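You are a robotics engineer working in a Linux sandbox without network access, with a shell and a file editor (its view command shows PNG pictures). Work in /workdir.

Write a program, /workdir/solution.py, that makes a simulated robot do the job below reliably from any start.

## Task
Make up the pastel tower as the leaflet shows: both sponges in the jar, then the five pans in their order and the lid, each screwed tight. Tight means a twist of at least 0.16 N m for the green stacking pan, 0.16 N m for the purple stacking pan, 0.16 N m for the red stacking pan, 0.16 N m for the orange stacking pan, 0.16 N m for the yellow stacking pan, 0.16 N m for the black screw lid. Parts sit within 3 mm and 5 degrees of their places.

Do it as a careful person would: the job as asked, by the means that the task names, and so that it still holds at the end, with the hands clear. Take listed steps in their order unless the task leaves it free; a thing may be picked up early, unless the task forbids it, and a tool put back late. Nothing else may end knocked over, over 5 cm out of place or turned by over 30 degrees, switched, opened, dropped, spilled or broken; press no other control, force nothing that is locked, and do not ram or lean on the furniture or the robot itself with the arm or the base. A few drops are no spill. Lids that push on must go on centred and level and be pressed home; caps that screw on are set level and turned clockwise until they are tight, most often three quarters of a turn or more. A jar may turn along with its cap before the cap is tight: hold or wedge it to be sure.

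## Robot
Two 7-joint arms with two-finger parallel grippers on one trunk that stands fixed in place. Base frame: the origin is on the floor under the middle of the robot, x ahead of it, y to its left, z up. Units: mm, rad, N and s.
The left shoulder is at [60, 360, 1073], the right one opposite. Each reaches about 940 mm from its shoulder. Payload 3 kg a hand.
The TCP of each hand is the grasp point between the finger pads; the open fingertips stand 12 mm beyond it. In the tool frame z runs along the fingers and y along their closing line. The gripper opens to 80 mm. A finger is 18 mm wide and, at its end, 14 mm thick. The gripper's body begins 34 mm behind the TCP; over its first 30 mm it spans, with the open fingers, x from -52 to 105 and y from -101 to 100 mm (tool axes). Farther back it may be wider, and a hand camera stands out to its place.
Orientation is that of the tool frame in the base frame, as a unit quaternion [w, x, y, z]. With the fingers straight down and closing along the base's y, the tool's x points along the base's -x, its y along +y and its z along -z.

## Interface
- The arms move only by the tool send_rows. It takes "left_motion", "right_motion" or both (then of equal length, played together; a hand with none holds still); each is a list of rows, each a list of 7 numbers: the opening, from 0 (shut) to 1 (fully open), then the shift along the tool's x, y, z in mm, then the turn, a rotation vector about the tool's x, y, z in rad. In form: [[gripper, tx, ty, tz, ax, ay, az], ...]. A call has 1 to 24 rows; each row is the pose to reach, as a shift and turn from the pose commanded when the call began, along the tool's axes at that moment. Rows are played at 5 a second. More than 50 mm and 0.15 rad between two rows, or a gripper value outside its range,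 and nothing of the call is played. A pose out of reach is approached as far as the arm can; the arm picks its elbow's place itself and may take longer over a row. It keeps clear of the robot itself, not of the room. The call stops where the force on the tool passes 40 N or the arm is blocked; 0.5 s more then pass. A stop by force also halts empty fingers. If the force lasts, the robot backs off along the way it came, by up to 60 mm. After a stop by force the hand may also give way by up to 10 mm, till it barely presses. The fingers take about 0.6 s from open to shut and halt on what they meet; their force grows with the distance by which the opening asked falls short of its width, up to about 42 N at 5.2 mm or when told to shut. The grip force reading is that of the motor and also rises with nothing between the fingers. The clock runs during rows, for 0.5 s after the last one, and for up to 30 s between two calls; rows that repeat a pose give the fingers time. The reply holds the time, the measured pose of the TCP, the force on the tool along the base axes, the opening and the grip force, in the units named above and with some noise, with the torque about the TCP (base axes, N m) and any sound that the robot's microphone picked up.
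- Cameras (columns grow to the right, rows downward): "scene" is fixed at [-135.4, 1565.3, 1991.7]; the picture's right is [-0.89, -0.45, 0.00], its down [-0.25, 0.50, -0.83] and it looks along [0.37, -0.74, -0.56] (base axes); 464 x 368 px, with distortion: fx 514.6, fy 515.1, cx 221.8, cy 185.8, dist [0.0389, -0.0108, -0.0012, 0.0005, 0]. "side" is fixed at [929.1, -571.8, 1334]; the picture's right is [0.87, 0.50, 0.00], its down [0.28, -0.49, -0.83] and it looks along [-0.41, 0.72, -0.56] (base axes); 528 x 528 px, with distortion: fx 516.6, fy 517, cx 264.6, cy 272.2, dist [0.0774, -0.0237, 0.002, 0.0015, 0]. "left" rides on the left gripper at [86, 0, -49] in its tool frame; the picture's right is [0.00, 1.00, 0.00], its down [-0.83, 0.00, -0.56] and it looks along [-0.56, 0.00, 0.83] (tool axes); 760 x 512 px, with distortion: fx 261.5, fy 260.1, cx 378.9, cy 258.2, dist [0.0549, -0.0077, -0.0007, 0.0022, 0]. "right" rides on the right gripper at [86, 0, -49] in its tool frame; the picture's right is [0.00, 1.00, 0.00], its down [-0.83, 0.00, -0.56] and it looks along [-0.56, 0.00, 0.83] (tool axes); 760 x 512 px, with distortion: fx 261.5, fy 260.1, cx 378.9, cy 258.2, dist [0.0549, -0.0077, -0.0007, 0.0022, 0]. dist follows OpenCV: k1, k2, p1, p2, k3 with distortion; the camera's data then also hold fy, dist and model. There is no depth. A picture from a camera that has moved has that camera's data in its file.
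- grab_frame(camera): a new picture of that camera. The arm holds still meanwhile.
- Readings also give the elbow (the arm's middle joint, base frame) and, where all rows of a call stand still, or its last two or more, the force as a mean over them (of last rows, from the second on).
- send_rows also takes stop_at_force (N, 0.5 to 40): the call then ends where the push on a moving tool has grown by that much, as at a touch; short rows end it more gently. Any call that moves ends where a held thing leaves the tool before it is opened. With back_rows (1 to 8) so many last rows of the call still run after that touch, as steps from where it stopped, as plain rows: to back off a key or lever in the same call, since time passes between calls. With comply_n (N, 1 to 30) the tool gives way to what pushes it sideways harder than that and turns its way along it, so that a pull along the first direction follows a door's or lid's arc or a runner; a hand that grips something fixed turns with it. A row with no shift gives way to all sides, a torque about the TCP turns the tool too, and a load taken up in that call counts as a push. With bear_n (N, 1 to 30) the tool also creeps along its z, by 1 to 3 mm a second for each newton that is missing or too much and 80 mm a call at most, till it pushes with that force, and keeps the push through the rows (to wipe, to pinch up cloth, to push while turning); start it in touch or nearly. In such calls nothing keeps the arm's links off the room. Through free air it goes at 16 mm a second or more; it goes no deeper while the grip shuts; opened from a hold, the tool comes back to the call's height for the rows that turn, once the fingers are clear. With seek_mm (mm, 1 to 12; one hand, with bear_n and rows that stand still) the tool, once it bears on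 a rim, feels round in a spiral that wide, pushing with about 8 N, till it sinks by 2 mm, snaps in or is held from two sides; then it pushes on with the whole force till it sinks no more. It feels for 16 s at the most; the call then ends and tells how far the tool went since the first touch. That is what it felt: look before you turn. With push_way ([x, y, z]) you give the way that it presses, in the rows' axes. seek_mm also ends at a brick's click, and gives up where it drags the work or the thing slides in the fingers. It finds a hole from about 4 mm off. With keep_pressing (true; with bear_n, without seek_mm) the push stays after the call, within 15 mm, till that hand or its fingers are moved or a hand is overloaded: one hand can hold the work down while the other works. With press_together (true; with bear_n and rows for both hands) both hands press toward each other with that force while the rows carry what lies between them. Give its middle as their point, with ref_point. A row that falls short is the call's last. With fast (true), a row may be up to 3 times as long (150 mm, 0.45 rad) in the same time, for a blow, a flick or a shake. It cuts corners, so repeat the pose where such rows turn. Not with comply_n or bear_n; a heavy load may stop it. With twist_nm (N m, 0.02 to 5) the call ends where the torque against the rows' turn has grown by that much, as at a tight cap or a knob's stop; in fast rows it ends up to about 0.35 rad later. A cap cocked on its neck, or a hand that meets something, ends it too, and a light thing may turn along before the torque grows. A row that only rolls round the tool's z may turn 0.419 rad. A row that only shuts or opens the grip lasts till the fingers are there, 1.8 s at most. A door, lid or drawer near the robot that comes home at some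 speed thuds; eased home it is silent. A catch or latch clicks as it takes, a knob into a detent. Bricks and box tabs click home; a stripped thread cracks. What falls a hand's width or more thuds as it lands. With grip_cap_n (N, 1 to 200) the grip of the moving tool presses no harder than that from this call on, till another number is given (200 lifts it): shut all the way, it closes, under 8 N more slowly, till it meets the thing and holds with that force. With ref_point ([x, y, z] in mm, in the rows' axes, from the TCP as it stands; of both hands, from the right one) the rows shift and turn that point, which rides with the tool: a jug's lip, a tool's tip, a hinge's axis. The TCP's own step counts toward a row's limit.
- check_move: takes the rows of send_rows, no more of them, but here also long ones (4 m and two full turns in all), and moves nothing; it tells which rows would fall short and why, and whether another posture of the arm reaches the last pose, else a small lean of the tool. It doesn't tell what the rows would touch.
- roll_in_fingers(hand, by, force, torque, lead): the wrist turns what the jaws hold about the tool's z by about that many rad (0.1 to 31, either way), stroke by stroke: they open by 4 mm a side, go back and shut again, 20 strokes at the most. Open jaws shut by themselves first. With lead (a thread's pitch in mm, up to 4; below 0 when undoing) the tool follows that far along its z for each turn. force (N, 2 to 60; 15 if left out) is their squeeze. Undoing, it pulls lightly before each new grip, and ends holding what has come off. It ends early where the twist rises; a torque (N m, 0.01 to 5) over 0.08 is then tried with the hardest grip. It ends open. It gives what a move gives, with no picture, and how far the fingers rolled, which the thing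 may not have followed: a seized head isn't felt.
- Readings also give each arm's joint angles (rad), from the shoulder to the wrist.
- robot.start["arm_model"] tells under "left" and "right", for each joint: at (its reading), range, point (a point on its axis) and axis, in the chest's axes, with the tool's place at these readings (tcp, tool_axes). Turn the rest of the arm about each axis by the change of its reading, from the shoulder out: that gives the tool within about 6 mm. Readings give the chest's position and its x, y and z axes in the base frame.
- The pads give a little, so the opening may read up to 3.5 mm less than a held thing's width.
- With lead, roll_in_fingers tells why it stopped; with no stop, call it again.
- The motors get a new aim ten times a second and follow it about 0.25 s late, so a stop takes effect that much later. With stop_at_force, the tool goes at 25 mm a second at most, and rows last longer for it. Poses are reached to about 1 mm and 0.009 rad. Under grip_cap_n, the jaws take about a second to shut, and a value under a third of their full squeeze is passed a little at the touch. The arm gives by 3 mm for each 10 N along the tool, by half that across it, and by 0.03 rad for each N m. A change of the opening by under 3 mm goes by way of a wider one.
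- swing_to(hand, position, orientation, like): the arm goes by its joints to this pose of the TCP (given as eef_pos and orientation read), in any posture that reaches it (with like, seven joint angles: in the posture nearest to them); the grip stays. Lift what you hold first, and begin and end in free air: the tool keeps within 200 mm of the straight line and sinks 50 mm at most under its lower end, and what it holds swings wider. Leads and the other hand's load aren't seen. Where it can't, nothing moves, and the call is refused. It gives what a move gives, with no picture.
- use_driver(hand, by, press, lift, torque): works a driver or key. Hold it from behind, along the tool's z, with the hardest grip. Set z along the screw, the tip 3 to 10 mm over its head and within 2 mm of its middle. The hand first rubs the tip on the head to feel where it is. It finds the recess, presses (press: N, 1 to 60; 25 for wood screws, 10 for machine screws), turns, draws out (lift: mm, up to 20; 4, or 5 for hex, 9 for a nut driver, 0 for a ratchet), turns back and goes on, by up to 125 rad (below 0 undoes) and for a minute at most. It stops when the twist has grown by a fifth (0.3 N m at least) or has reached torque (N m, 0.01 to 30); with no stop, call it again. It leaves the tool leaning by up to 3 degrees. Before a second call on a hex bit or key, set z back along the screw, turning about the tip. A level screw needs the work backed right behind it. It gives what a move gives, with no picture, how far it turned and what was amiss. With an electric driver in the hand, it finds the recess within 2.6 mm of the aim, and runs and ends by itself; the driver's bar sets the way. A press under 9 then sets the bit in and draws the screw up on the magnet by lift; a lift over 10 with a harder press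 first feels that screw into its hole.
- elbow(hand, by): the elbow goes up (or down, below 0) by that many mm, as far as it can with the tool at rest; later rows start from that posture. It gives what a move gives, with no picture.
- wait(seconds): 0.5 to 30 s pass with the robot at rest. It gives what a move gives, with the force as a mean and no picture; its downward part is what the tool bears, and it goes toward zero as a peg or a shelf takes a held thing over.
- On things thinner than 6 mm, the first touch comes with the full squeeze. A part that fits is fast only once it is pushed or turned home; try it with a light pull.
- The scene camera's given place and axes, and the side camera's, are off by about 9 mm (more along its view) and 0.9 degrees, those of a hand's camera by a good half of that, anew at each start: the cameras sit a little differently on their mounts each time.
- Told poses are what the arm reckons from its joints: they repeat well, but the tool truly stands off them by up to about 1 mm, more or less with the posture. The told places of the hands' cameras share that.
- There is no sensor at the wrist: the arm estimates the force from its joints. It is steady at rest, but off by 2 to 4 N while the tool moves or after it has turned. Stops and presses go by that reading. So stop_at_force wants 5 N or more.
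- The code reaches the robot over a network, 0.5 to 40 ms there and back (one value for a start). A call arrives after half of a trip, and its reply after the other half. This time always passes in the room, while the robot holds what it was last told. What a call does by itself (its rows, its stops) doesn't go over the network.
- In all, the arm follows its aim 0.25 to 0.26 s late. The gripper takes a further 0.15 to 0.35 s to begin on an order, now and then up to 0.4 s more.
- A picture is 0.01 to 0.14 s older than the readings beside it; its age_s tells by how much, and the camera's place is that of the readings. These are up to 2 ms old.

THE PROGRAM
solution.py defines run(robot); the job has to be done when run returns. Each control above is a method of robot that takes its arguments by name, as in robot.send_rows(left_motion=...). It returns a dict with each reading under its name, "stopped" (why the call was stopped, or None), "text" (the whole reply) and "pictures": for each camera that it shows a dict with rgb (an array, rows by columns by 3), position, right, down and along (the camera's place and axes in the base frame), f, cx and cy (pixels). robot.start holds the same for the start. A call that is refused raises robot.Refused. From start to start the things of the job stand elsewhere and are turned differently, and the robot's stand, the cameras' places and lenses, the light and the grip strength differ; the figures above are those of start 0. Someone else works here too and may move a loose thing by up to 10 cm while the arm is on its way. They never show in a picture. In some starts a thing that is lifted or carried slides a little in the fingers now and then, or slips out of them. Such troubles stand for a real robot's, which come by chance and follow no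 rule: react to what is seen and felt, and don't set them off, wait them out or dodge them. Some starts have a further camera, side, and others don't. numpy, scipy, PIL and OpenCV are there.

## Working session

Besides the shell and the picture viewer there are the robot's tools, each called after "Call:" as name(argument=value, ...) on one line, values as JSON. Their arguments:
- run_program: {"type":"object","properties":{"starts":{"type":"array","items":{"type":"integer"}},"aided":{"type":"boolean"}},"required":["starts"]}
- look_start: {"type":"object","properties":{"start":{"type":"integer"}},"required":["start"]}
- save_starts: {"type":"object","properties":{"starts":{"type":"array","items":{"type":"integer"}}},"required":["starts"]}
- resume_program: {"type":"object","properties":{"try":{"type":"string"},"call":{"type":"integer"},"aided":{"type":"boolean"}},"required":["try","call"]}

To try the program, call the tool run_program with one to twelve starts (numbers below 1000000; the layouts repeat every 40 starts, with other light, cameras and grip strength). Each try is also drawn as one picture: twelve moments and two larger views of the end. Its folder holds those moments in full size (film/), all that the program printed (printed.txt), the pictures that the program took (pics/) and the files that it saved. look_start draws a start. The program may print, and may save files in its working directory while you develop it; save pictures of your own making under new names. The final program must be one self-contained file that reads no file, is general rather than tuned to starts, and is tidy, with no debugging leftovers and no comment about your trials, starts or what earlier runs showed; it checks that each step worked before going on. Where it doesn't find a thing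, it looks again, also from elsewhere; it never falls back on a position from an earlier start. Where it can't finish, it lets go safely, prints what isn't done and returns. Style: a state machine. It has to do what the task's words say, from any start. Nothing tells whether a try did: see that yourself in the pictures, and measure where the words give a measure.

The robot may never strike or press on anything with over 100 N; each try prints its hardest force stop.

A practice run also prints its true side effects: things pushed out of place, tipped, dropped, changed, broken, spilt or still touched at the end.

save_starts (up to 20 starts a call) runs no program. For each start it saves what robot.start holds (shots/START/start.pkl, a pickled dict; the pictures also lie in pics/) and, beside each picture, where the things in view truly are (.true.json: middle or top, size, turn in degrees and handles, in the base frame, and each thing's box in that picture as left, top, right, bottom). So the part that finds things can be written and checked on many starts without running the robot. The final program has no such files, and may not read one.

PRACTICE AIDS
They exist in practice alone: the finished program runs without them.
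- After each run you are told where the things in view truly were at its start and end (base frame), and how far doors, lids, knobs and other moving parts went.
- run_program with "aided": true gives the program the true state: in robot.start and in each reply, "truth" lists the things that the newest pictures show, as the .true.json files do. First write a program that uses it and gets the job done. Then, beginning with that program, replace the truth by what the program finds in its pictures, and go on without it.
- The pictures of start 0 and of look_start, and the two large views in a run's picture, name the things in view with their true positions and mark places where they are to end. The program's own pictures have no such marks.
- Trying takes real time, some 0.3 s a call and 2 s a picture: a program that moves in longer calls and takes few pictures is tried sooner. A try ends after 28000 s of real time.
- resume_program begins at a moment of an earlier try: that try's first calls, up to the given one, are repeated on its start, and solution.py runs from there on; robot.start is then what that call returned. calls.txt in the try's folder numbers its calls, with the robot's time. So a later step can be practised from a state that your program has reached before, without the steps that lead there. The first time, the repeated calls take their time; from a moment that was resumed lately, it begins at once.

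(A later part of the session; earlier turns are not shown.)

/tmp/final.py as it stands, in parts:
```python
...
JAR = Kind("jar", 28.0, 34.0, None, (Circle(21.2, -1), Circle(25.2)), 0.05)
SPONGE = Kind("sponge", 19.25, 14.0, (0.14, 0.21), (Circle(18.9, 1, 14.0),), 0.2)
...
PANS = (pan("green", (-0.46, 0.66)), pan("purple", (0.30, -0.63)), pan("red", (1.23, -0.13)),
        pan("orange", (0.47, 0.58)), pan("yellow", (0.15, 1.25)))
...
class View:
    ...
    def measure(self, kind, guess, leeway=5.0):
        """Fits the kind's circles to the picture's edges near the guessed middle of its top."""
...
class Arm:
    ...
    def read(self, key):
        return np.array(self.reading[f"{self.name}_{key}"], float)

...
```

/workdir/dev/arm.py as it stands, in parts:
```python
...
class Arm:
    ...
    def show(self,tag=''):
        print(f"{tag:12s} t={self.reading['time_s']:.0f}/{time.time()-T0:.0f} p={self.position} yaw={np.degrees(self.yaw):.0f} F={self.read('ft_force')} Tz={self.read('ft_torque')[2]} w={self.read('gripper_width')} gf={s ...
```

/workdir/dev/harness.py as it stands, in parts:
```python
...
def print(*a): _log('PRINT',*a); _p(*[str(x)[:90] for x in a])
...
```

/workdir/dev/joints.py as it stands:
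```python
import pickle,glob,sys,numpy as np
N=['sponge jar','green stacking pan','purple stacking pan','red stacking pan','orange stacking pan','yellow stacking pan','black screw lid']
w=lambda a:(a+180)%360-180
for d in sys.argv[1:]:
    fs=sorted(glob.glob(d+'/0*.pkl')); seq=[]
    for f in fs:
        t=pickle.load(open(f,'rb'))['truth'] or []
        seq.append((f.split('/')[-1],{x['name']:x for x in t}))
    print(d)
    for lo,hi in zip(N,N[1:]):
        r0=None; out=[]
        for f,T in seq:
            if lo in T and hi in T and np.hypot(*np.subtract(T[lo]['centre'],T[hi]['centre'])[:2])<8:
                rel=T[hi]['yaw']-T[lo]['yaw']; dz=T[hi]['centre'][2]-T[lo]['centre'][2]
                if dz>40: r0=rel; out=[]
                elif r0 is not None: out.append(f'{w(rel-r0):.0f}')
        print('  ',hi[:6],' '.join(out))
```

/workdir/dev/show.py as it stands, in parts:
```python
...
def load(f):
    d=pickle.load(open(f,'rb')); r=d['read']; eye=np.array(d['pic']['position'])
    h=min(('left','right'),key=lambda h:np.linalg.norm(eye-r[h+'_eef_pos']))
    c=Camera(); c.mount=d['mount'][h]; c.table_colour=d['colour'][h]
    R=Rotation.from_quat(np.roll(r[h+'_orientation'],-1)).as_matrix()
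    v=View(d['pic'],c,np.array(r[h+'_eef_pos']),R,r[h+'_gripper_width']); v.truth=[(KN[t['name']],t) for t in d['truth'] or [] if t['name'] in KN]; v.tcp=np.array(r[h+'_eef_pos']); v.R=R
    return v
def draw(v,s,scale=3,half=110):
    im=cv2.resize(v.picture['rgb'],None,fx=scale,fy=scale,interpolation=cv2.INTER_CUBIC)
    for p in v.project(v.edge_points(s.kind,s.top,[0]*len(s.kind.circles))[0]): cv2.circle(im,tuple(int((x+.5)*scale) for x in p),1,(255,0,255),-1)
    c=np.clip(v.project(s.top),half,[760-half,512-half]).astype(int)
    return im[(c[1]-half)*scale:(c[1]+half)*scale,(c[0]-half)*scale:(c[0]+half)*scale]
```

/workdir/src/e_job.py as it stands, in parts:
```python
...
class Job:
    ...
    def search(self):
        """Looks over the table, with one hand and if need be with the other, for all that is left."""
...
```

Call:
run_program(starts=[27,7,9,5,14,2,12,13,16,18], aided=true)

```text
start 27: the program ran to its end; ended at 756 s after 419 calls; force stops 0; side effects: none; picture: runs/020_start27/film.png
truly, at the start (base frame, mm): sponge jar middle [740.0, 105.0, 757.0], turned 32.0 degrees; round tinting sponge middle [619.0, 23.0, 747.0], turned -68.0 degrees; round tinting sponge middle [732.0, -62.0, 747.0], turned 178.0 degrees; green stacking pan middle [707.0, -220.0, 750.0], turned -79.0 degrees; purple stacking pan middle [643.0, -51.0, 750.0], turned -104.0 degrees; red stacking pan middle [612.0, -209.0, 750.0], turned 106.0 degrees; orange stacking pan middle [797.0, 276.0, 750.0], turned 52.0 degrees; yellow stacking pan middle [860.0, 10.0, 750.0], turned 161.0 degrees; black screw lid middle [817.0, -80.0, 746.0], turned -52.0 degrees; small petal middle [642.0, 400.0, 772.0], turned 0.0 degrees; small petal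 middle [642.0, 450.0, 772.0], turned 0.0 degrees; small petal middle [642.0, 500.0, 772.0], turned 0.0 degrees; crepe leaf middle [764.0, 415.0, 770.0], turned 0.0 degrees; petal drying bar middle [628.0, 500.0, 750.0], turned -90.0 degrees; crepe leaf middle [764.0, 485.0, 770.0], turned 0.0 degrees; small petal middle [642.0, 550.0, 772.0], turned 0.0 degrees
truly, at the end (base frame, mm): sponge jar middle [664.0, 95.0, 757.0], turned 48.0 degrees; round tinting sponge middle [665.0, 95.0, 765.0], turned -51.0 degrees; round tinting sponge middle [665.0, 95.0, 751.0], turned -164.0 degrees; green stacking pan middle [664.0, 95.0, 778.0], turned -55.0 degrees; purple stacking pan middle [664.0, 95.0, 792.0], turned 44.0 degrees; red stacking pan middle [664.0, 95.0, 806.0], turned 13.0 degrees; orange stacking pan middle [664.0, 95.0, 820.0], turned 81.0 degrees; yellow stacking pan middle [664.0, 95.0, 834.0], turned -35.0 degrees; black screw lid middle [664.0, 95.0, 845.0], turned -109.0 degrees; small petal middle [642.0, 450.0, 772.0], turned 0.0 degrees; small petal middle [642.0, 500.0, 772.0], turned 0.0 degrees; small petal middle [642.0, 400.0, 772.0], turned 0.0 degrees; small petal middle [642.0, 550.0, 772.0], turned 0.0 degrees; petal drying bar middle [628.0, 500.0, 750.0], turned -90.0 degrees; small petal middle [642.0, 600.0, 772.0], turned 0.0 degrees; crepe leaf middle [764.0, 485.0, 770.0], turned 0.0 degrees
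The tower is made up.
calls 419 real 910

start 7: the program ran to its end; ended at 780 s after 431 calls; force stops 0; side effects: none; picture: runs/020_start7/film.png
truly, at the start (base frame, mm): sponge jar middle [652.0, -29.0, 757.0], turned -151.0 degrees; round tinting sponge middle [550.0, -52.0, 747.0], turned -62.0 degrees; round tinting sponge middle [410.0, -121.0, 747.0], turned -51.0 degrees; green stacking pan middle [557.0, -165.0, 750.0], turned -52.0 degrees; purple stacking pan middle [520.0, 249.0, 750.0], turned -140.0 degrees; red stacking pan middle [401.0, -16.0, 750.0], turned -112.0 degrees; orange stacking pan middle [518.0, 50.0, 750.0], turned 31.0 degrees; yellow stacking pan middle [669.0, 101.0, 750.0], turned 174.0 degrees; black screw lid middle [652.0, -177.0, 746.0], turned -76.0 degrees; crepe leaf middle [564.0, 415.0, 770.0], turned 0.0 degrees; leaflet middle [860.0, 92.0, 873.0], turned -102.0 degrees; small petal middle [442.0, 400.0, 772.0], turned 0.0 degrees; petal drying bar middle [538.0, 450.0, 750.0], turned -90.0 degrees; crepe leaf middle [564.0, 485.0, 770.0], turned 0.0 degrees; small petal middle [442.0, 450.0, 772.0], turned 0.0 degrees; small petal middle [442.0, 500.0, 772.0], turned 0.0 degrees
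truly, at the end (base frame, mm): sponge jar middle [624.0, -43.0, 757.0], turned -143.0 degrees; round tinting sponge middle [625.0, -42.0, 765.0], turned -54.0 degrees; round tinting sponge middle [624.0, -42.0, 751.0], turned -42.0 degrees; green stacking pan middle [624.0, -43.0, 778.0], turned -35.0 degrees; purple stacking pan middle [624.0, -43.0, 792.0], turned -3.0 degrees; red stacking pan middle [624.0, -43.0, 806.0], turned -142.0 degrees; orange stacking pan middle [624.0, -43.0, 820.0], turned 127.0 degrees; yellow stacking pan middle [624.0, -43.0, 834.0], turned 84.0 degrees; black screw lid middle [624.0, -43.0, 845.0], turned -131.0 degrees; small petal middle [442.0, 450.0, 772.0], turned 0.0 degrees; small petal middle [442.0, 500.0, 772.0], turned 0.0 degrees; small petal middle [442.0, 400.0, 772.0], turned 0.0 degrees; small petal middle [442.0, 550.0, 772.0], turned 0.0 degrees; petal drying bar middle [428.0, 500.0, 750.0], turned -90.0 degrees; small petal middle [442.0, 600.0, 772.0], turned 0.0 degrees; crepe leaf middle [564.0, 485.0, 770.0], turned 0.0 degrees
The tower is made up.
calls 431 real 991

start 9: the program ran to its end; ended at 829 s after 449 calls; force stops 0; side effects: none; picture: runs/020_start9/film.png
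truly, at the start (base frame, mm): sponge jar middle [654.0, -158.0, 757.0], turned 31.0 degrees; round tinting sponge middle [693.0, -66.0, 747.0], turned 135.0 degrees; round tinting sponge middle [753.0, -185.0, 747.0], turned 6.0 degrees; green stacking pan middle [842.0, -338.0, 750.0], turned 160.0 degrees; purple stacking pan middle [593.0, -368.0, 750.0], turned -116.0 degrees; red stacking pan middle [586.0, -253.0, 750.0], turned 27.0 degrees; orange stacking pan middle [528.0, 42.0, 750.0], turned 2.0 degrees; yellow stacking pan middle [723.0, 183.0, 750.0], turned -1.0 degrees; black screw lid middle [549.0, -55.0, 746.0], turned 26.0 degrees; small petal middle [542.0, 250.0, 772.0], turned 0.0 degrees; small petal middle [542.0, 300.0, 772.0], turned 0.0 degrees; crepe leaf middle [664.0, 265.0, 770.0], turned 0.0 degrees; small petal middle [542.0, 350.0, 772.0], turned 0.0 degrees; petal drying bar middle [638.0, 300.0, 750.0], turned -90.0 degrees; petal drying bar middle [528.0, 350.0, 750.0], turned -90.0 degrees; crepe leaf middle [664.0, 335.0, 770.0], turned 0.0 degrees
truly, at the end (base frame, mm): sponge jar middle [693.0, 10.0, 757.0], turned 80.0 degrees; round tinting sponge middle [692.0, 11.0, 765.0], turned -176.0 degrees; round tinting sponge middle [693.0, 11.0, 751.0], turned 50.0 degrees; green stacking pan middle [693.0, 10.0, 778.0], turned -159.0 degrees; purple stacking pan middle [693.0, 10.0, 792.0], turned 61.0 degrees; red stacking pan middle [693.0, 10.0, 806.0], turned -91.0 degrees; orange stacking pan middle [693.0, 10.0, 820.0], turned 4.0 degrees; yellow stacking pan middle [693.0, 10.0, 834.0], turned -26.0 degrees; black screw lid middle [693.0, 10.0, 845.0], turned -26.0 degrees; small petal middle [542.0, 450.0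, 772.0], turned 0.0 degrees; small petal middle [542.0, 400.0, 772.0], turned 0.0 degrees; small petal middle [542.0, 350.0, 772.0], turned 0.0 degrees; small petal middle [542.0, 300.0, 772.0], turned 0.0 degrees; petal drying bar middle [528.0, 350.0, 750.0], turned -90.0 degrees; small petal middle [542.0, 250.0, 772.0], turned 0.0 degrees; crepe leaf middle [664.0, 335.0, 770.0], turned 0.0 degrees
Setback in bring: stopped in row 17 (right hand): the held thing left the tool; the comman
Setback in bring: stopped in row 22 (right hand): the held thing left the tool; the comman
The yellow pan does not sit true in the fingers; it is taken afresh.
The tower is made up.
calls 449 real 1022

start 5: the program ran to its end; ended at 723 s after 403 calls; force stops 0; side effects: none; picture: runs/020_start5/film.png
truly, at the start (base frame, mm): sponge jar middle [484.0, 68.0, 757.0], turned -99.0 degrees; round tinting sponge middle [499.0, -44.0, 747.0], turned -116.0 degrees; round tinting sponge middle [736.0, -102.0, 747.0], turned -100.0 degrees; green stacking pan middle [647.0, -172.0, 750.0], turned 61.0 degrees; purple stacking pan middle [635.0, 123.0, 750.0], turned 36.0 degrees; red stacking pan middle [503.0, -270.0, 750.0], turned -160.0 degrees; orange stacking pan middle [574.0, 228.0, 750.0], turned 76.0 degrees; yellow stacking pan middle [708.0, 2.0, 750.0], turned -178.0 degrees; black screw lid middle [611.0, -48.0, 746.0], turned 59.0 degrees; crepe leaf middle [614.0, 365.0, 770.0], turned 0.0 degrees; small petal middle [492.0, 350.0, 772.0], turned 0.0 degrees; small petal middle [492.0, 400.0, 772.0], turned 0.0 degrees; crepe leaf middle [614.0, 435.0, 770.0], turned 0.0 degrees; petal drying bar middle [588.0, 400.0, 750.0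], turned -90.0 degrees; leaflet middle [909.0, -56.0, 873.0], turned -81.0 degrees; small petal middle [492.0, 450.0, 772.0], turned 0.0 degrees
truly, at the end (base frame, mm): sponge jar middle [501.0, 45.0, 757.0], turned 130.0 degrees; round tinting sponge middle [502.0, 44.0, 765.0], turned 114.0 degrees; round tinting sponge middle [502.0, 43.0, 751.0], turned 129.0 degrees; green stacking pan middle [501.0, 45.0, 778.0], turned -61.0 degrees; purple stacking pan middle [501.0, 45.0, 792.0], turned 22.0 degrees; red stacking pan middle [501.0, 45.0, 806.0], turned -11.0 degrees; orange stacking pan middle [501.0, 45.0, 820.0], turned -23.0 degrees; yellow stacking pan middle [501.0, 45.0, 834.0], turned -37.0 degrees; black screw lid middle [501.0, 45.0, 845.0], turned 4.0 degrees; small petal middle [492.0, 450.0, 772.0], turned 0.0 degrees; small petal middle [492.0, 500.0, 772.0], turned 0.0 degrees; small petal middle [492.0, 400.0, 772.0], turned 0.0 degrees; small petal middle [492.0, 550.0, 772.0], turned 0.0 degrees; small petal middle [492.0, 350.0, 772.0], turned 0.0 degrees; petal drying bar middle [478.0, 450.0, 750.0], turned -90.0 degrees; crepe leaf middle [614.0, 435.0, 770.0], turned 0.0 degrees
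Setback in bring: the tower is not where it was
Setback in recover: stopped in row 17 (right hand): the held thing left the tool; the comm
The tower is made up.
calls 403 real 877

start 14: the program ran to its end; ended at 850 s after 474 calls; force stops 1, the hardest at 40 N; side effects: none; picture: runs/020_start14/film.png
truly, at the start (base frame, mm): sponge jar middle [737.0, -98.0, 757.0], turned 4.0 degrees; round tinting sponge middle [793.0, 132.0, 747.0], turned -146.0 degrees; round tinting sponge middle [824.0, 5.0, 747.0], turned 64.0 degrees; green stacking pan middle [749.0, -198.0, 750.0], turned 66.0 degrees; purple stacking pan middle [668.0, 328.0, 750.0], turned -87.0 degrees; red stacking pan middle [558.0, 254.0, 750.0], turned -66.0 degrees; orange stacking pan middle [607.0, 8.0, 750.0], turned 162.0 degrees; yellow stacking pan middle [704.0, 109.0, 750.0], turned -39.0 degrees; black screw lid middle [548.0, -115.0, 746.0], turned -37.0 degrees; crepe leaf middle [664.0, 465.0, 770.0], turned 0.0 degrees; small petal middle [542.0, 450.0, 772.0], turned 0.0 degrees; small petal middle [542.0, 500.0, 772.0], turned 0.0 degrees; petal drying bar middle [638.0, 500.0, 750.0], turned -90.0 degrees; crepe leaf middle [664.0, 535.0, 770.0], turned 0.0 degrees; leaflet middle [979.0, 101.0, 873.0], turned -95.0 degrees; small petal middle [542.0, 550.0, 772.0], turned 0.0 degrees
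truly, at the end (base frame, mm): sponge jar middle [668.0, -103.0, 757.0], turned -82.0 degrees; round tinting sponge middle [668.0, -103.0, 751.0], turned 127.0 degrees; round tinting sponge middle [669.0, -102.0, 765.0], turned -19.0 degrees; green stacking pan middle [668.0, -103.0, 778.0], turned 8.0 degrees; purple stacking pan middle [668.0, -103.0, 792.0], turned -155.0 degrees; red stacking pan middle [668.0, -103.0, 806.0], turned -2.0 degrees; orange stacking pan middle [668.0, -103.0, 820.0], turned 41.0 degrees; yellow stacking pan middle [668.0, -103.0, 834.0], turned -3.0 degrees; black screw lid middle [668.0, -103.0, 845.0], turned 169.0 degrees; small petal middle [542.0, 450.0, 772.0], turned 0.0 degrees; small petal middle [542.0, 500.0, 772.0], turned 0.0 degrees; small petal middle [542.0, 550.0, 772.0], turned 0.0 degrees; small petal middle [542.0, 600.0, 772.0], turned 0.0 degrees; petal drying bar middle [528.0, 550.0, 750.0], turned -90.0 degrees; small petal middle [542.0, 650.0, 772.0], turned 0.0 degrees; crepe leaf middle [664.0, 465.0, 770.0], turned 0.0 degrees
Setback in pick: the green pan is not where it was
Setback in bring: stopped in row 12 (right hand): the held thing left the tool; the comman
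Setback in tighten: stopped in row 10 (right hand): the force on the tool passed its limit
The tower is made up.
calls 474 real 1020

start 2: the program ran to its end; ended at 803 s after 516 calls; force stops 0; side effects: none; picture: runs/020_start2/film.png
truly, at the start (base frame, mm): sponge jar middle [653.0, -169.0, 757.0], turned -26.0 degrees; round tinting sponge middle [832.0, -49.0, 747.0], turned 180.0 degrees; round tinting sponge middle [660.0, 67.0, 747.0], turned -19.0 degrees; green stacking pan middle [786.0, -367.0, 750.0], turned -10.0 degrees; purple stacking pan middle [569.0, -116.0, 750.0], turned 176.0 degrees; red stacking pan middle [651.0, -276.0, 750.0], turned -25.0 degrees; orange stacking pan middle [787.0, -261.0, 750.0], turned -62.0 degrees; yellow stacking pan middle [775.0, 33.0, 750.0], turned -38.0 degrees; black screw lid middle [634.0, -392.0, 746.0], turned 155.0 degrees; small petal middle [592.0, 250.0, 772.0], turned 0.0 degrees; small petal middle [592.0, 300.0, 772.0], turned 0.0 degrees; crepe leaf middle [714.0, 265.0, 770.0], turned 0.0 degrees; small petal middle [592.0, 350.0, 772.0], turned 0.0 degrees; petal drying bar middle [578.0, 350.0, 750.0], turned -90.0 degrees; petal drying bar middle [688.0, 300.0, 750.0], turned -90.0 degrees; crepe leaf middle [714.0, 335.0, 770.0], turned 0.0 degrees
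truly, at the end (base frame, mm): sponge jar middle [590.0, 29.0, 757.0], turned 18.0 degrees; round tinting sponge middle [590.0, 30.0, 751.0], turned -133.0 degrees; round tinting sponge middle [590.0, 30.0, 765.0], turned 27.0 degrees; green stacking pan middle [590.0, 29.0, 778.0], turned 39.0 degrees; purple stacking pan middle [590.0, 29.0, 792.0], turned -12.0 degrees; red stacking pan middle [590.0, 29.0, 806.0], turned -146.0 degrees; orange stacking pan middle [596.0, 27.0, 823.0], turned -72.0 degrees; yellow stacking pan middle [775.0, 33.0, 750.0], turned -38.0 degrees; black screw lid middle [634.0, -392.0, 746.0], turned 155.0 degrees; small petal middle [592.0, 450.0, 772.0], turned 0.0 degrees; small petal middle [592.0, 400.0, 772.0], turned 0.0 degrees; small petal middle [592.0, 350.0, 772.0], turned 0.0 degrees; small petal middle [592.0, 300.0, 772.0], turned 0.0 degrees; petal drying bar middle [578.0, 350.0, 750.0], turned -90.0 degrees; small petal middle [592.0, 250.0, 772.0], turned 0.0 degrees; crepe leaf middle [714.0, 335.0, 770.0], turned 0.0 degrees
Setback in put_down: stopped in row 18 (right hand): the held thing left the tool; the com
The purple pan does not sit true in the fingers; it is taken afresh.
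The orange pan does not sit true in the fingers; it is taken afresh.
Setback in bring: stopped in row 15 (right hand): the held thing left the tool; the comman
Setback in pick: the orange pan is not where it was
Setback in pick: the orange pan is not where it was
Setback in pick: the orange pan is not where it was
Setback in pick: the orange pan is not where it was
Setback in pick: the orange pan is not where it was
Setback in pick: the orange pan is not where it was
Setback in pick: the orange pan is not where it was
Setback in pick: the orange pan is not where it was
Setback in pick: the orange pan is not where it was
Setback in pick: the orange pan is not where it was
Setback in pick: the orange pan is not where it was
Setback in pick: the orange pan is not where it was
Setback in pick: the orange pan is not where it was
Setback in pick: the orange pan is not where it was
Not done: orange pan, yellow pan, lid.
calls 516 real 1022

start 12: the program ran to its end; ended at 749 s after 421 calls; force stops 0; side effects: none; picture: runs/020_start12/film.png
truly, at the start (base frame, mm): sponge jar middle [568.0, 138.0, 757.0], turned -27.0 degrees; round tinting sponge middle [693.0, -3.0, 747.0], turned -155.0 degrees; round tinting sponge middle [748.0, 81.0, 747.0], turned 74.0 degrees; green stacking pan middle [712.0, -171.0, 750.0], turned 160.0 degrees; purple stacking pan middle [672.0, 75.0, 750.0], turned -73.0 degrees; red stacking pan middle [808.0, -186.0, 750.0], turned 154.0 degrees; orange stacking pan middle [837.0, 93.0, 750.0], turned 169.0 degrees; yellow stacking pan middle [758.0, 210.0, 750.0], turned 179.0 degrees; black screw lid middle [617.0, -33.0, 746.0], turned -173.0 degrees; small petal middle [592.0, 400.0, 772.0], turned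 0.0 degrees; small petal middle [592.0, 450.0, 772.0], turned 0.0 degrees; crepe leaf middle [714.0, 415.0, 770.0], turned 0.0 degrees; small petal middle [592.0, 500.0, 772.0], turned 0.0 degrees; petal drying bar middle [688.0, 450.0, 750.0], turned -90.0 degrees; crepe leaf middle [714.0, 485.0, 770.0], turned 0.0 degrees; petal drying bar middle [578.0, 500.0, 750.0], turned -90.0 degrees
truly, at the end (base frame, mm): sponge jar middle [574.0, 173.0, 757.0], turned 8.0 degrees; round tinting sponge middle [576.0, 172.0, 765.0], turned -119.0 degrees; round tinting sponge middle [574.0, 173.0, 751.0], turned 110.0 degrees; green stacking pan middle [574.0, 173.0, 778.0], turned -164.0 degrees; purple stacking pan middle [574.0, 173.0, 792.0], turned 16.0 degrees; red stacking pan middle [574.0, 173.0, 806.0], turned 35.0 degrees; orange stacking pan middle [574.0, 173.0, 820.0], turned -178.0 degrees; yellow stacking pan middle [574.0, 173.0, 834.0], turned -23.0 degrees; black screw lid middle [574.0, 173.0, 845.0], turned 135.0 degrees; small petal middle [592.0, 450.0, 772.0], turned 0.0 degrees; small petal middle [592.0, 400.0, 772.0], turned 0.0 degrees; small petal middle [592.0, 500.0, 772.0], turned 0.0 degrees; small petal middle [592.0, 550.0, 772.0], turned 0.0 degrees; petal drying bar middle [578.0, 500.0, 750.0], turned -90.0 degrees; small petal middle [592.0, 600.0, 772.0], turned 0.0 degrees; crepe leaf middle [714.0, 415.0, 770.0], turned 0.0 degrees
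The tower is made up.
calls 421 real 921

start 13: the program ran to its end; ended at 691 s after 391 calls; force stops 0; side effects: none; picture: runs/020_start13/film.png
truly, at the start (base frame, mm): sponge jar middle [532.0, -59.0, 757.0], turned 76.0 degrees; round tinting sponge middle [472.0, -185.0, 747.0], turned 149.0 degrees; round tinting sponge middle [506.0, 205.0, 747.0], turned 68.0 degrees; green stacking pan middle [736.0, -156.0, 750.0], turned -103.0 degrees; purple stacking pan middle [688.0, 27.0, 750.0], turned 164.0 degrees; red stacking pan middle [642.0, -88.0, 750.0], turned -73.0 degrees; orange stacking pan middle [723.0, 248.0, 750.0], turned 127.0 degrees; yellow stacking pan middle [589.0, 278.0, 750.0], turned -41.0 degrees; black screw lid middle [570.0, 69.0, 746.0], turned 174.0 degrees; crepe leaf middle [614.0, 465.0, 770.0], turned 0.0 degrees; small petal middle [492.0, 450.0, 772.0], turned 0.0 degrees; small petal middle [492.0, 500.0, 772.0], turned 0.0 degrees; crepe leaf middle [614.0, 535.0, 770.0], turned 0.0 degrees; petal drying bar middle [588.0, 500.0, 750.0], turned -90.0 degrees; small petal middle [492.0, 550.0, 772.0], turned 0.0 degrees; petal drying bar middle [478.0, 550.0, 750.0], turned -90.0 degrees
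truly, at the end (base frame, mm): sponge jar middle [495.0, -68.0, 757.0], turned -177.0 degrees; round tinting sponge middle [497.0, -68.0, 765.0], turned -104.0 degrees; round tinting sponge middle [496.0, -68.0, 751.0], turned 175.0 degrees; green stacking pan middle [495.0, -68.0, 778.0], turned 74.0 degrees; purple stacking pan middle [495.0, -68.0, 792.0], turned 42.0 degrees; red stacking pan middle [495.0, -68.0, 806.0], turned -10.0 degrees; orange stacking pan middle [495.0, -68.0, 820.0], turned -50.0 degrees; yellow stacking pan middle [495.0, -68.0, 834.0], turned -36.0 degrees; black screw lid middle [495.0, -68.0, 845.0], turned 2.0 degrees; small petal middle [492.0, 450.0, 772.0], turned 0.0 degrees; small petal middle [492.0, 500.0, 772.0], turned 0.0 degrees; small petal middle [492.0, 550.0, 772.0], turned 0.0 degrees; small petal middle [492.0, 600.0, 772.0], turned 0.0 degrees; petal drying bar middle [478.0, 550.0, 750.0], turned -90.0 degrees; crepe leaf middle [614.0, 465.0, 770.0], turned 0.0 degrees; small petal middle [492.0, 650.0, 772.0], turned 0.0 degrees
Setback in pick: the sponge is not where it was
The tower is made up.
calls 391 real 884

start 16: the program ran to its end; ended at 944 s after 545 calls; force stops 0; side effects: none; picture: runs/020_start16/film.png
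truly, at the start (base frame, mm): sponge jar middle [483.0, -123.0, 757.0], turned -115.0 degrees; round tinting sponge middle [468.0, -15.0, 747.0], turned -169.0 degrees; round tinting sponge middle [576.0, -304.0, 747.0], turned -91.0 degrees; green stacking pan middle [591.0, -148.0, 750.0], turned -53.0 degrees; purple stacking pan middle [686.0, -43.0, 750.0], turned 103.0 degrees; red stacking pan middle [580.0, -10.0, 750.0], turned 92.0 degrees; orange stacking pan middle [723.0, 197.0, 750.0], turned -31.0 degrees; yellow stacking pan middle [636.0, 137.0, 750.0], turned 87.0 degrees; black screw lid middle [751.0, -181.0, 746.0], turned -155.0 degrees; crepe leaf middle [614.0, 365.0, 770.0], turned 0.0 degrees; small petal middle [492.0, 350.0, 772.0], turned 0.0 degrees; crepe leaf middle [614.0, 435.0, 770.0], turned 0.0 degrees; petal drying bar middle [588.0, 400.0, 750.0], turned -90.0 degrees; small petal middle [492.0, 400.0, 772.0], turned 0.0 degrees; small petal middle [492.0, 450.0, 772.0], turned 0.0 degrees; leaflet middle [921.0, 46.0, 873.0], turned -90.0 degrees
truly, at the end (base frame, mm): sponge jar middle [526.0, 195.0, 768.0], turned -167.0 degrees; round tinting sponge middle [528.0, 186.0, 765.0], turned -166.0 degrees; round tinting sponge middle [524.0, 200.0, 765.0], turned -167.0 degrees; green stacking pan middle [530.0, 175.0, 768.0], turned -167.0 degrees; purple stacking pan middle [534.0, 161.0, 768.0], turned -167.0 degrees; red stacking pan middle [537.0, 147.0, 768.0], turned -167.0 degrees; orange stacking pan middle [540.0, 133.0, 768.0], turned -167.0 degrees; yellow stacking pan middle [543.0, 120.0, 768.0], turned -167.0 degrees; black screw lid middle [751.0, -181.0, 746.0], turned -155.0 degrees; small petal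 middle [492.0, 450.0, 772.0], turned 0.0 degrees; small petal middle [492.0, 500.0, 772.0], turned 0.0 degrees; small petal middle [492.0, 400.0, 772.0], turned 0.0 degrees; small petal middle [492.0, 550.0, 772.0], turned 0.0 degrees; small petal middle [492.0, 350.0, 772.0], turned 0.0 degrees; petal drying bar middle [478.0, 450.0, 750.0], turned -90.0 degrees; crepe leaf middle [614.0, 435.0, 770.0], turned 0.0 degrees
Setback in tighten: the tower is not where it was
Setback in tighten: the tower is not where it was
Setback in tighten: the tower is not where it was
Setback in tighten: the tower is not where it was
Setback in tighten: the tower is not where it was
Setback in tighten: the tower is not where it was
Setback in tighten: the tower is not where it was
Setback in tighten: the tower is not where it was
Setback in tighten: the tower is not where it was
Setback in tighten: the tower is not where it was
Setback in tighten: the tower is not where it was
Setback in tighten: the tower is not where it was
Setback in tighten: the tower is not where it was
Setback in tighten: the tower is not where it was
Setback in tighten: the tower is not where it was
Setback in tighten: the tower is not where it was
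Not done: yellow pan, lid.
calls 545 real 1227

start 18: the program ran to its end; ended at 687 s after 384 calls; force stops 0; side effects: none; picture: runs/020_start18/film.png
truly, at the start (base frame, mm): sponge jar middle [675.0, -109.0, 757.0], turned -136.0 degrees; round tinting sponge middle [584.0, -189.0, 747.0], turned 39.0 degrees; round tinting sponge middle [467.0, 48.0, 747.0], turned 176.0 degrees; green stacking pan middle [675.0, -253.0, 750.0], turned 99.0 degrees; purple stacking pan middle [712.0, -6.0, 750.0], turned -84.0 degrees; red stacking pan middle [424.0, -46.0, 750.0], turned 12.0 degrees; orange stacking pan middle [529.0, -100.0, 750.0], turned 25.0 degrees; yellow stacking pan middle [543.0, 144.0, 750.0], turned -91.0 degrees; black screw lid middle [459.0, -293.0, 746.0], turned 21.0 degrees; crepe leaf middle [614.0, 315.0, 770.0], turned 0.0 degrees; small petal middle [492.0, 300.0, 772.0], turned 0.0 degrees; crepe leaf middle [614.0, 385.0, 770.0], turned 0.0 degrees; petal drying bar middle [588.0, 350.0, 750.0], turned -90.0 degrees; small petal middle [492.0, 350.0, 772.0], turned 0.0 degrees; small petal middle [492.0, 400.0, 772.0], turned 0.0 degrees; petal drying bar middle [478.0, 400.0, 750.0], turned -90.0 degrees
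truly, at the end (base frame, mm): sponge jar middle [584.0, 10.0, 757.0], turned -86.0 degrees; round tinting sponge middle [585.0, 11.0, 751.0], turned 89.0 degrees; round tinting sponge middle [585.0, 11.0, 765.0], turned -133.0 degrees; green stacking pan middle [584.0, 10.0, 778.0], turned 153.0 degrees; purple stacking pan middle [584.0, 10.0, 792.0], turned 86.0 degrees; red stacking pan middle [584.0, 10.0, 806.0], turned -63.0 degrees; orange stacking pan middle [584.0, 10.0, 820.0], turned 72.0 degrees; yellow stacking pan middle [584.0, 10.0, 834.0], turned 73.0 degrees; black screw lid middle [584.0, 10.0, 845.0], turned -29.0 degrees; small petal middle [492.0, 450.0, 772.0], turned 0.0 degrees; small petal middle [492.0, 400.0, 772.0], turned 0.0 degrees; small petal middle [492.0, 500.0, 772.0], turned 0.0 degrees; small petal middle [492.0, 350.0, 772.0], turned 0.0 degrees; petal drying bar middle [478.0, 400.0, 750.0], turned -90.0 degrees; small petal middle [492.0, 300.0, 772.0], turned 0.0 degrees; crepe leaf middle [614.0, 385.0, 770.0], turned 0.0 degrees
The tower is made up.
calls 384 real 862
```

```bash
cd /workdir && python dev/joints.py runs/020_* | awk '/^runs/{printf "\n%s: ",$1;next}{printf "%s=%s ",$1,$NF}'; echo; n=$(grep -n SETBACK runs/020_start16/log.txt | head -1 | cut -d: -f1); sed -n "$((n-48)),$((n+1))p" runs/020_start16/log.txt | sed -E 's/\| (spo|gre|pur|red) [^|]*//g' | cut -c1-230
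```

```text
runs/020_start12: green=1 purple=0 red=-1 orange=0 yellow=0 black=-1 
runs/020_start13: green=7 purple=7 red=8 orange=6 yellow=6 black=7 
runs/020_start14: green=3 purple=6 red=4 orange=6 yellow=5 black=5 
runs/020_start16: green=0 purple=-1 red=1 orange=0 yellow=-2 black=black 
runs/020_start18: green=0 purple=0 red=-1 orange=1 yellow=0 black=0 
runs/020_start2: green=5 purple=5 red=8 orange=-6 yellow=yellow black=black 
runs/020_start27: green=4 purple=4 red=5 orange=4 yellow=4 black=2 
runs/020_start5: green=1 purple=-2 red=0 orange=-1 yellow=1 black=-1 
runs/020_start7: green=6 purple=6 red=6 orange=5 yellow=6 black=5 
runs/020_start9: green=5 purple=6 red=5 orange=6 yellow=5 black=5 
     fit yellow pan 680.08 173.26 759.7 swell -0.04 sup 1.00
  285 l t500.9 n4 [679.8 173.  779.8] y3 F[ 1.2  0.7 -1.7] Tz0.11 w70.0 g0.0 q[ 0.4  0.7 -0.1  0.3]  
  286 l t502.0 n3 [679.7 173.  779.8] y3 F[ 0.8  0.8 -1.3] Tz0.12 w70.0 g0.1 q[ 0.4  0.7 -0.1  0.3]  
  287 l t503.1 n3 [680.3 173.8 779.9] y3 F[ 1.   0.5 -1.1] Tz0.12 w70.0 g0.1 q[ 0.4  0.7 -0.1  0.3]  
  288 l t505.4 n9 [680.4 173.6 754.7] y3 F[ 0.5 -0.   0.4] Tz-0.15 w70.0 g0.0 q[ 0.4  0.8 -0.1  0.3]  
  289 l t507.3 n2 [680.3 173.5 754.8] y3 F[ 0.8 -0.5  0.2] Tz-0.13 w54.5 g24.5 q[ 0.4  0.8 -0.1  0.3]  
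  290 look yel [680.0, 174.0, 750.0] y84 t0
     fit yellow pan 679.67 173.52 759.8 swell -0.25 sup 1.00
== bring done=6 rt=672 
  291 l t511.3 n17 [521.2  97.1 897.1] y3 F[-0.5  0.7 -1.2] Tz0.01 w54.5 g24.1 q[ 0.6  0.2 -0.1  0.5]  
  292 look jar [521.0, 96.0, 757.0] y92 t0 | ora [521.0, 96.0, 820.0] y173 t0 | yel [521.0, 97.0, 892.0] y84 t1
     fit orange pan 521.39 95.97 830.0 swell 0.11 sup 0.86
     fit yellow pan 520.50 96.72 902.1 swell -0.67 sup 1.00
  293 l t513.0 n5 [521.7  95.8 849. ] y3 F[ 0.5  0.6 -1.5] Tz0.0 w54.5 g23.9 q[ 0.7  0.3 -0.2  0.5]  
  294 l t514.1 n3 [521.7  95.8 849. ] y3 F[ 0.4 -0.1 -1.6] Tz-0.05 w54.5 g23.5 q[ 0.7  0.3 -0.1  0.5]  
  295 l t515.2 n3 [521.7  95.8 849. ] y3 F[ 0.1 -0.5 -1.6] Tz-0.06 w54.5 g23.5 q[ 0.7  0.3 -0.1  0.5]  
== seat done=6 rt=683 
  296 l t517.0 n11 [520.6  96.5 841.9] y3 F[-0.3  0.9  0.3] Tz0.08 w54.5 g24.0 q[ 0.7  0.3 -0.1  0.5] stopped in row 7 (left hand): touch 
  297 l t519.0 n7 [520.9  96.2 841.7] y3 F[-2.3  2.3  7.3] Tz0.1 w54.5 g24.2 q[ 0.7  0.3 -0.1  0.5]  
  298 l t522.5 n15 [521.   95.6 841.1] y-111 F[1.2 1.2 4.1] Tz0.13 w54.5 g24.3 q[ 0.3  0.4  0.2 -1.3]  
  299 l t526.0 n15 [521.7  96.  840.2] y135 F[0.9 2.2 3.7] Tz-0.01 w54.3 g23.7 q[-0.1  0.4  0.6 -3.1]  
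  300 l t526.9 n2 [521.1  96.7 840.6] y135 F[ 1.2  1.1 -2.9] Tz0.04 w54.3 g24.0 q[-0.1  0.4  0.6 -3.1]  
  301 l t528.2 n2 [521.1  96.6 840.5] y135 F[ 1.3  1.3 -3.5] Tz0.1 w66.4 g0.1 q[-0.1  0.4  0.6 -3.1]  
  302 l t529.2 n2 [520.6  96.2 884.6] y135 F[ 1.7  1.6 -4.6] Tz0.08 w66.4 g0.0 q[-0.1  0.3  0.7 -3.2]  
== tighten done=6 rt=707 
  303 l t530.1 n2 [521.   95.4 930.3] y135 F[ 2.4  1.3 -4.2] Tz-0.03 w66.4 g0.0 q[-0.2  0.2  0.7 -3.3]  
  304 l t537.5 n0 [520.9  96.4 930.2] y73 F[-1.2  0.5  2.1] Tz-0.08 w66.4 g0.1 q[ 0.8  0.2 -0.2  1.8]  
  305 l t538.7 n3 [519.9  96.8 899.8] y73 F[-1.   1.   3.5] Tz-0.19 w40.3 g0.0 q[ 0.8  0.2 -0.3  1.7]  
  306 look jar [522.0, 96.0, 757.0] y86 t0 | ora [522.0, 96.0, 820.0] y167 t0 | yel [522.0, 96.0, 835.0] y-145 t0
     fit yellow pan 521.73 97.06 844.0 swell 0.25 sup 1.00
  307 l t540.1 n4 [521.9  96.9 864.6] y73 F[-1.2  0.5  2.8] Tz-0.05 w40.3 g0.1 q[ 0.8  0.3 -0.3  1.7]  
  308 l t542.2 n10 [521.6  97.1 857.3] y73 F[0.8 0.1 0.8] Tz0.01 w40.3 g0.0 q[ 0.8  0.3 -0.3  1.7] stopped in row 8 (left hand): touch 
  309 l t544.1 n7 [522.   96.8 856.5] y73 F[-1.   1.  18.8] Tz-0.08 w40.5 g0.5 q[ 0.8  0.3 -0.3  1.7]  
  310 l t546.1 n7 [522.   96.3 856.3] y73 F[-1.2  2.2 30.4] Tz-0.1 w40.5 g0.2 q[ 0.8  0.3 -0.3  1.7]  
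  311 l t548.0 n7 [521.9  96.1 856.3] y73 F[-0.9  1.6 32.3] Tz-0.14 w40.5 g0.2 q[ 0.8  0.3 -0.3  1.7]  
  312 l t549.9 n7 [522.1  95.8 856.2] y73 F[-1.3  1.9 34.3] Tz-0.13 w40.5 g0.5 q[ 0.8  0.3 -0.3  1.7]  
  313 l t552.4 n10 [523.   95.5 855.7] y-0 F[ 0.7  0.6 30.2] Tz0.08 w40.5 g0.4 q[ 0.6  0.3 -0.   0.5]  
  314 l t554.4 n7 [522.9  95.6 855.7] y-0 F[ 1.9  1.2 33.4] Tz0.0 w40.5 g0.6 q[ 0.6  0.3 -0.   0.5]  
  315 l t556.9 n10 [521.9  95.  855.3] y-74 F[ 2.  -1.  31.7] Tz0.23 w40.5 g1.2 q[ 0.3  0.3  0.2 -0.7]  
  316 l t559.3 n7 [522.   95.1 855.2] y-74 F[ 1.4 -0.4 33.4] Tz0.15 w40.5 g2.2 q[ 0.3  0.3  0.2 -0.7]  
  317 l t561.8 n10 [522.1  95.5 855.2] y-147 F[-0.3 -0.2 36. ] Tz0.36 w40.5 g2.5 q[ 0.   0.4  0.5 -1.8]  
  318 l t564.3 n10 [522.2  95.3 855.2] y139 F[ 2.5  0.7 35.8] Tz0.23 w40.5 g2.9 q[-0.2  0.4  0.7 -3. ]  
  319 l t566.5 n5 [520.9  97.1 852.1] y138 F[ 3.2  1.  -6.6] Tz-0.01 w48.9 g21.1 q[-0.2  0.4  0.7 -3. ]  
  320 l t567.2 n1 [520.9  97.2 876.3] y138 F[ 3.3  0.7 -8.8] Tz0.11 w48.9 g20.7 q[-0.2  0.4  0.7 -3.1]  
     heights [0.2, -0.3, -0.8, -0.8, -0.8]
  321 l t568.3 n3 [521.7  97.2 900.3] y138 F[ 3.2  1.3 -9.5] Tz0.3 w48.9 g21.1 q[-0.3  0.3  0.8 -3.1]  
  322 look jar [525.0, 95.0, 805.0] y-71 t1 | ora [524.0, 95.0, 869.0] y10 t1 | yel [524.0, 95.0, 883.0] y-80 t1
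     fit yellow pan 526.81 93.28 844.0 swell 1.27 sup 0.00
!! SETBACK the tower is not where it was
PRINT Setback in tighten: the tower is not where it was
```

```bash
cd /workdir && cat > dev/around.sh <<'E'
#!/bin/bash
# around.sh run_dir nth before after
n=$(grep -n SETBACK $1/log.txt | sed -n "$2p" | cut -d: -f1); sed -n "$((n-$3)),$((n+$4))p" $1/log.txt | sed -E 's/; the commanded.*//; s/ Tz[-0-9.]+//' | cut -c1-${5:-200}
E
chmod +x dev/around.sh; echo S14; dev/around.sh runs/020_start14 3 14 2; echo S9; dev/around.sh runs/020_start9 1 3 0;  dev/around.sh runs/020_start9 2 3 0; echo S5; dev/around.sh runs/020_start5 1 5 6 330; echo S14b; dev/around.sh runs/020_start14 2 3 0; echo S2; dev/around.sh runs/020_start2 1 3 0; dev/around.sh runs/020_start2 2 3 0
```

```text
S14
  192 r t346.0 n4 [ 670.8 -102.1  808.9] y-145 F[-0.8  0.7  0.7] w40.0 g0.1 q[ 0.3  0.7  0.1 -3.3]  
  193 r t347.1 n3 [ 669.3 -101.6  809.1] y-145 F[-0.1  0.2  1. ] w40.0 g0.0 q[ 0.3  0.7  0.1 -3.3]  
  194 r t348.2 n3 [ 669.6 -102.8  808.9] y-145 F[-1.1  0.6  1.6] w40.0 g0.0 q[ 0.3  0.7  0.1 -3.3]  
  195 r t350.7 n10 [ 670.5 -102.4  800.6] y-145 F[0.8 0.1 1.5] w40.0 g0.0 q[ 0.3  0.7  0.1 -3.3] stopped in row 10 (right hand): touch 
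  196 r t352.7 n7 [ 670.7 -102.1  800.2] y-145 F[-1.4 -1.3 16.3] w40.0 g0.1 q[ 0.3  0.7  0.1 -3.3]  
  197 r t354.6 n7 [ 671.  -101.9  800.2] y-145 F[-1.9 -2.4 28.6] w40.0 g0.4 q[ 0.3  0.7  0.1 -3.3]  
  198 r t356.5 n7 [ 671.2 -101.7  800.1] y-145 F[-1.3 -2.6 31.5] w40.0 g0.3 q[ 0.3  0.7  0.1 -3.3]  
  199 r t358.4 n7 [ 671.4 -101.5  800.1] y-145 F[-0.4 -2.3 31. ] w40.0 g0.6 q[ 0.3  0.7  0.1 -3.3]  
  200 r t360.3 n7 [ 671.7 -101.5  799.9] y-145 F[-1.7 -1.7 32.8] w40.0 g0.4 q[ 0.3  0.7  0.1 -3.3]  
  201 r t362.9 n10 [671.5 -99.9 799.5] y141 F[ 1.   1.8 31. ] w40.0 g0.1 q[ 0.6  0.7 -0.2 -2.2]  
  202 r t364.8 n7 [ 671.6 -100.2  799.5] y142 F[-0.5  1.5 33.2] w40.0 g0.4 q[ 0.6  0.7 -0.2 -2.2]  
  203 r t367.3 n10 [ 672.5 -100.2  799.2] y68 F[ 3.7  3.4 31. ] w40.0 g0.4 q[ 0.8  0.8 -0.4 -1.1]  
  204 r t369.2 n7 [ 672.2 -100.3  799.2] y68 F[ 1.7  1.6 33.8] w40.0 g0.2 q[ 0.8  0.8 -0.4 -1.1]  
  205 r t372.1 n10 [ 673.1 -102.7  799.8] y-6 F[-3.2 -0.6  6.9] w40.0 g0.1 q[ 1.   0.9 -0.6  0.1] stopped in row 10 (right hand): the force on the tool passed its limit at 40 N (the readings are from 
!! SETBACK stopped in row 10 (right hand): the force on the tool passed its limit at 40 N (the readings are from after the stop)
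PRINT Setback in tighten: stopped in row 10 (right hand): the force on the tool passed its limit at 40 N (the readings are from after the stop)
== recover done=2 rt=461 
S9
     fit sponge 754.33 -186.47 754.0 swell -0.32 sup 0.87
== bring done=0 rt=199 
  63 r t120.9 n17 [689.8  19.6 845.3] y2 F[ 1.  -0.8 -0.2] w20.0 g0.0 q[ 0.5  0.9 -0.   0.5] stopped in row 17 (right hand): the held thing left the tool 
!! SETBACK stopped in row 17 (right hand): the held thing left the tool
     fit green pan 841.90 -338.53 759.7 swell -0.08 sup 1.00
== bring done=2 rt=298 
  114 r t210.2 n22 [705.  -15.2 838.2] y108 F[ 0.5  0.4 -1.3] w0.0 g33.9 q[ 0.4  0.9  0.1 -1.3] stopped in row 22 (right hand): the held thing left the tool ['heard: thud']
!! SETBACK stopped in row 22 (right hand): the held thing left the tool
S5
     fit green pan 647.68 -172.57 759.6 swell -0.10 sup 0.98
== bring done=2 rt=250 
  106 r t181.8 n20 [500.3  50.3 841.1] y120 F[-0.9 -1.3  0.3] w53.5 g28.4 q[ 0.6  0.5  0.2 -1.2]  
  107 look jar [501.0, 51.0, 757.0] y-99 t0 | spo [500.0, 50.0, 765.0] y-116 t0 | spo [501.0, 51.0, 751.0] y-100 t0 | gre [500.0, 51.0, 830.0] y69 t1
     fit jar 501.04 50.36 774.0 swell 0.08 sup 0.65
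!! SETBACK the tower is not where it was
PRINT Setback in bring: the tower is not where it was
== recover done=2 rt=258 
  108 r t182.8 n1 [500.4  50.3 850.8] y120 F[-0.9 -1.2 -0.2] w53.5 g27.9 q[ 0.6  0.5  0.2 -1.3]  
== put_down done=2 rt=259 
  109 r t187.4 n17 [ 495.5 -109.9  779.1] y120 F[-0.7 -0.6  2.1] w0.0 g25.5 q[ 0.4  0.5  0.1 -1.5] stopped in row 17 (right hand): the held thing left the tool 
!! SETBACK stopped in row 17 (right hand): the held thing left the tool
S14b
     fit green pan 820.79 -136.34 759.6 swell -0.33 sup 1.00
== bring done=2 rt=331 
  143 r t259.5 n14 [ 670.7 -100.9  804.3] y101 F[ 0.9 -0.2 -1.6] w0.0 g14.8 q[ 0.2  0.7  0.2 -1.2] stopped in row 12 (right hand): the held thing left the tool 
!! SETBACK stopped in row 12 (right hand): the held thing left the tool
S2
  62 r t119.1 n2 [ 652.8 -168.6  762.1] y-2 F[-1.2 -0.9  0. ] w55.2 g26.6 q[ 0.4  0.7 -0.   0.3]  
== put_down done=0 rt=197 
  63 r t123.4 n18 [580.5  39.9 787. ] y-2 F[-0.2  0.3 -0.6] w0.0 g21.2 q[ 0.7  0.7 -0.   0.7] stopped in row 18 (right hand): the held thing left the tool 
!! SETBACK stopped in row 18 (right hand): the held thing left the tool
     fit orange pan 614.52 -125.38 759.8 swell 0.02 sup 0.96
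== bring done=5 rt=694 
  316 r t549.9 n15 [591.5  29.  882.4] y114 F[-2.3 -0.9 -0.4] w0.0 g21.1 q[ 0.6  0.6  0.  -1.4] stopped in row 15 (right hand): the held thing left the tool 
!! SETBACK stopped in row 15 (right hand): the held thing left the tool
```

```bash
cd /workdir && cat > dev/landed.py <<'E'
import sys,re,glob,pickle,numpy as np
for d in sys.argv[1:]:
    L=open(d+'/log.txt').read().split('\n'); last=''
    for i,l in enumerate(L):
        if l.startswith('== pick'): last=' '.join(l.split()[5:7]).split('[')[0].strip()
        if 'left the tool' in l and re.match(r'\s+\d+ [lr] ',l):
            n=int(l.split()[0]); pos=re.search(r'\[(.*?)\]',l).group(1)
            fs=[f for f in sorted(glob.glob(d+'/0*.pkl')) if int(f.split('/')[-1][:4])>n][:4]
            T={}
            for f in fs:
                for t in pickle.load(open(f,'rb'))['truth'] or []:
                    if last.split()[0] in t['name'].split()[-1:]+t['name'].split()[:1] and not(last=='sponge' and 'jar' in t['name']): T[tuple(t['centre'])]=t['tilt']
            print(d[5:],n,last,'hand',pos,'->',T)
E
python dev/landed.py runs/020_*; dev/around.sh runs/020_start2 3 8 0; dev/around.sh runs/020_start14 1 4 0;  dev/around.sh runs/020_start13 1 4 0; ls runs/020_start2/*.pkl | sed -n '/03[12]/p'
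```

```text
020_start14 143 green pan hand  670.7 -100.9  804.3 -> {(727.0, -121.0, 750.0): 0}
020_start2 63 jar hand 580.5  39.9 787.  -> {(594.0, 35.0, 757.0): 0}
020_start2 316 orange pan hand 591.5  29.  882.4 -> {(596.0, 27.0, 823.0): 10}
020_start5 109 green pan hand  495.5 -109.9  779.1 -> {(504.0, -112.0, 750.0): 0}
020_start9 63 sponge hand 689.8  19.6 845.3 -> {(693.0, -66.0, 747.0): 0, (691.0, 20.0, 751.0): 0}
020_start9 114 green pan hand 705.  -15.2 838.2 -> {(723.0, -78.0, 750.0): 0}
== calibrate done=5 rt=716 
== choose done=5 rt=716 
== pick done=5 rt=716 left orange pan [597.6  26.3] yaw-20 tilt0.0 room7.1
  328 r t566.1 n0 [ 400.  -450.1 1030.2] y-0 F[ 0.3 -0.3 -0.9] w79.7 g0.1 q[-0.2 -0.6 -0.  -0.3]  
  329 l t568.5 n0 [597.1  26.3 929.7] y-20 F[1.  0.9 0.3] w0.0 g14.5 q[0.5 0.4 0.  0.2]  
  330 l t569.8 n4 [597.9  26.  878. ] y-21 F[ 1.4 -0.2 -0.6] w79.7 g0.0 q[0.5 0.5 0.  0.2]  
  331 look jar [590.0, 29.0, 757.0] y18 t0 | spo [590.0, 30.0, 751.0] y-133 t0 | spo [590.0, 30.0, 765.0] y27 t0 | gre [590.0, 29.0, 778.0] y39 t0 | pur [590.0, 29.0, 792.0] y-12 t0 | red [590.0, 29.0
     fit orange pan 599.98 26.28 834.7 swell 1.22 sup 0.42
!! SETBACK the orange pan is not where it was
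  111 r t200.8 n0 [ 748.6 -197.2  929.4] y96 F[ 1.4 -1.5  0. ] w65.5 g0.1 q[ 0.2  0.6  0.  -1.4]  
  112 r t202.4 n5 [ 747.8 -198.4  803.2] y97 F[ 2.4 -0.2  0.2] w80.0 g0.2 q[ 0.2  0.8  0.  -1.4]  
  113 look 
     fit green pan 749.41 -193.83 759.7 swell 0.00 sup 0.00
!! SETBACK the green pan is not where it was
  54 l t108.5 n0 [506.4 204.5 930. ] y1 F[-0.5  1.6 -1.1] w79.8 g0.1 q[0.3 0.  0.1 0.3]  
  55 l t110.0 n5 [506.3 206.1 807.2] y1 F[ 0.2  0.5 -0.8] w79.8 g0.1 q[0.3 0.3 0.  0.4]  
  56 look spo [506.0, 205.0, 747.0] y68 t0
     fit sponge 505.78 205.00 754.0 swell -0.54 sup 0.62
!! SETBACK the sponge is not where it was
runs/020_start2/0311_pick.pkl
runs/020_start2/0315_pick.pkl
runs/020_start2/0321_search.pkl
runs/020_start2/0323_search.pkl
runs/020_start2/0325_search.pkl
runs/020_start2/0327_search.pkl
```

```bash
cd /workdir && python - <<'E'
exec(open('dev/show.py').read())
ims=[]
for f in ('runs/020_start2/0331_pick.pkl','runs/020_start2/0321_search.pkl','runs/020_start2/0325_search.pkl'):
    v=load(f); k=PANS[3]
    s=v.measure(k,np.array([597,26,834.7]),7.0); print(s.top,s.swell,s.support)
    ims.append(draw(v,s,2 if 'pick' in f else 5,100 if 'pick' in f else 40))
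v=load('runs/020_start13/0056_pick.pkl'); s=v.measure(SPONGE,np.array([506,205,754.]),7.0); ims.append(draw(v,s,2,100))
v=load('runs/020_start5/0107_bring.pkl'); s=v.measure(JAR,np.array([501,51,774.]),7.0); ims.append(draw(v,s,2,100))
v=load('runs/020_start14/0113_pick.pkl'); ims.append(cv2.resize(v.picture['rgb'],(400,400)))
cv2.imwrite('v/a.png',np.vstack([np.hstack(ims[:3]),np.hstack(ims[3:])])[...,::-1])
E
```

```text
[600.04140057  26.28469463 834.7       ] 1.2672580066705186 0.421875
[597.90700666  24.34297958 834.7       ] -1.755592183520379 0.703125
[597.38675311  26.60041511 834.7       ] -0.9991883329247736 0.8125
```

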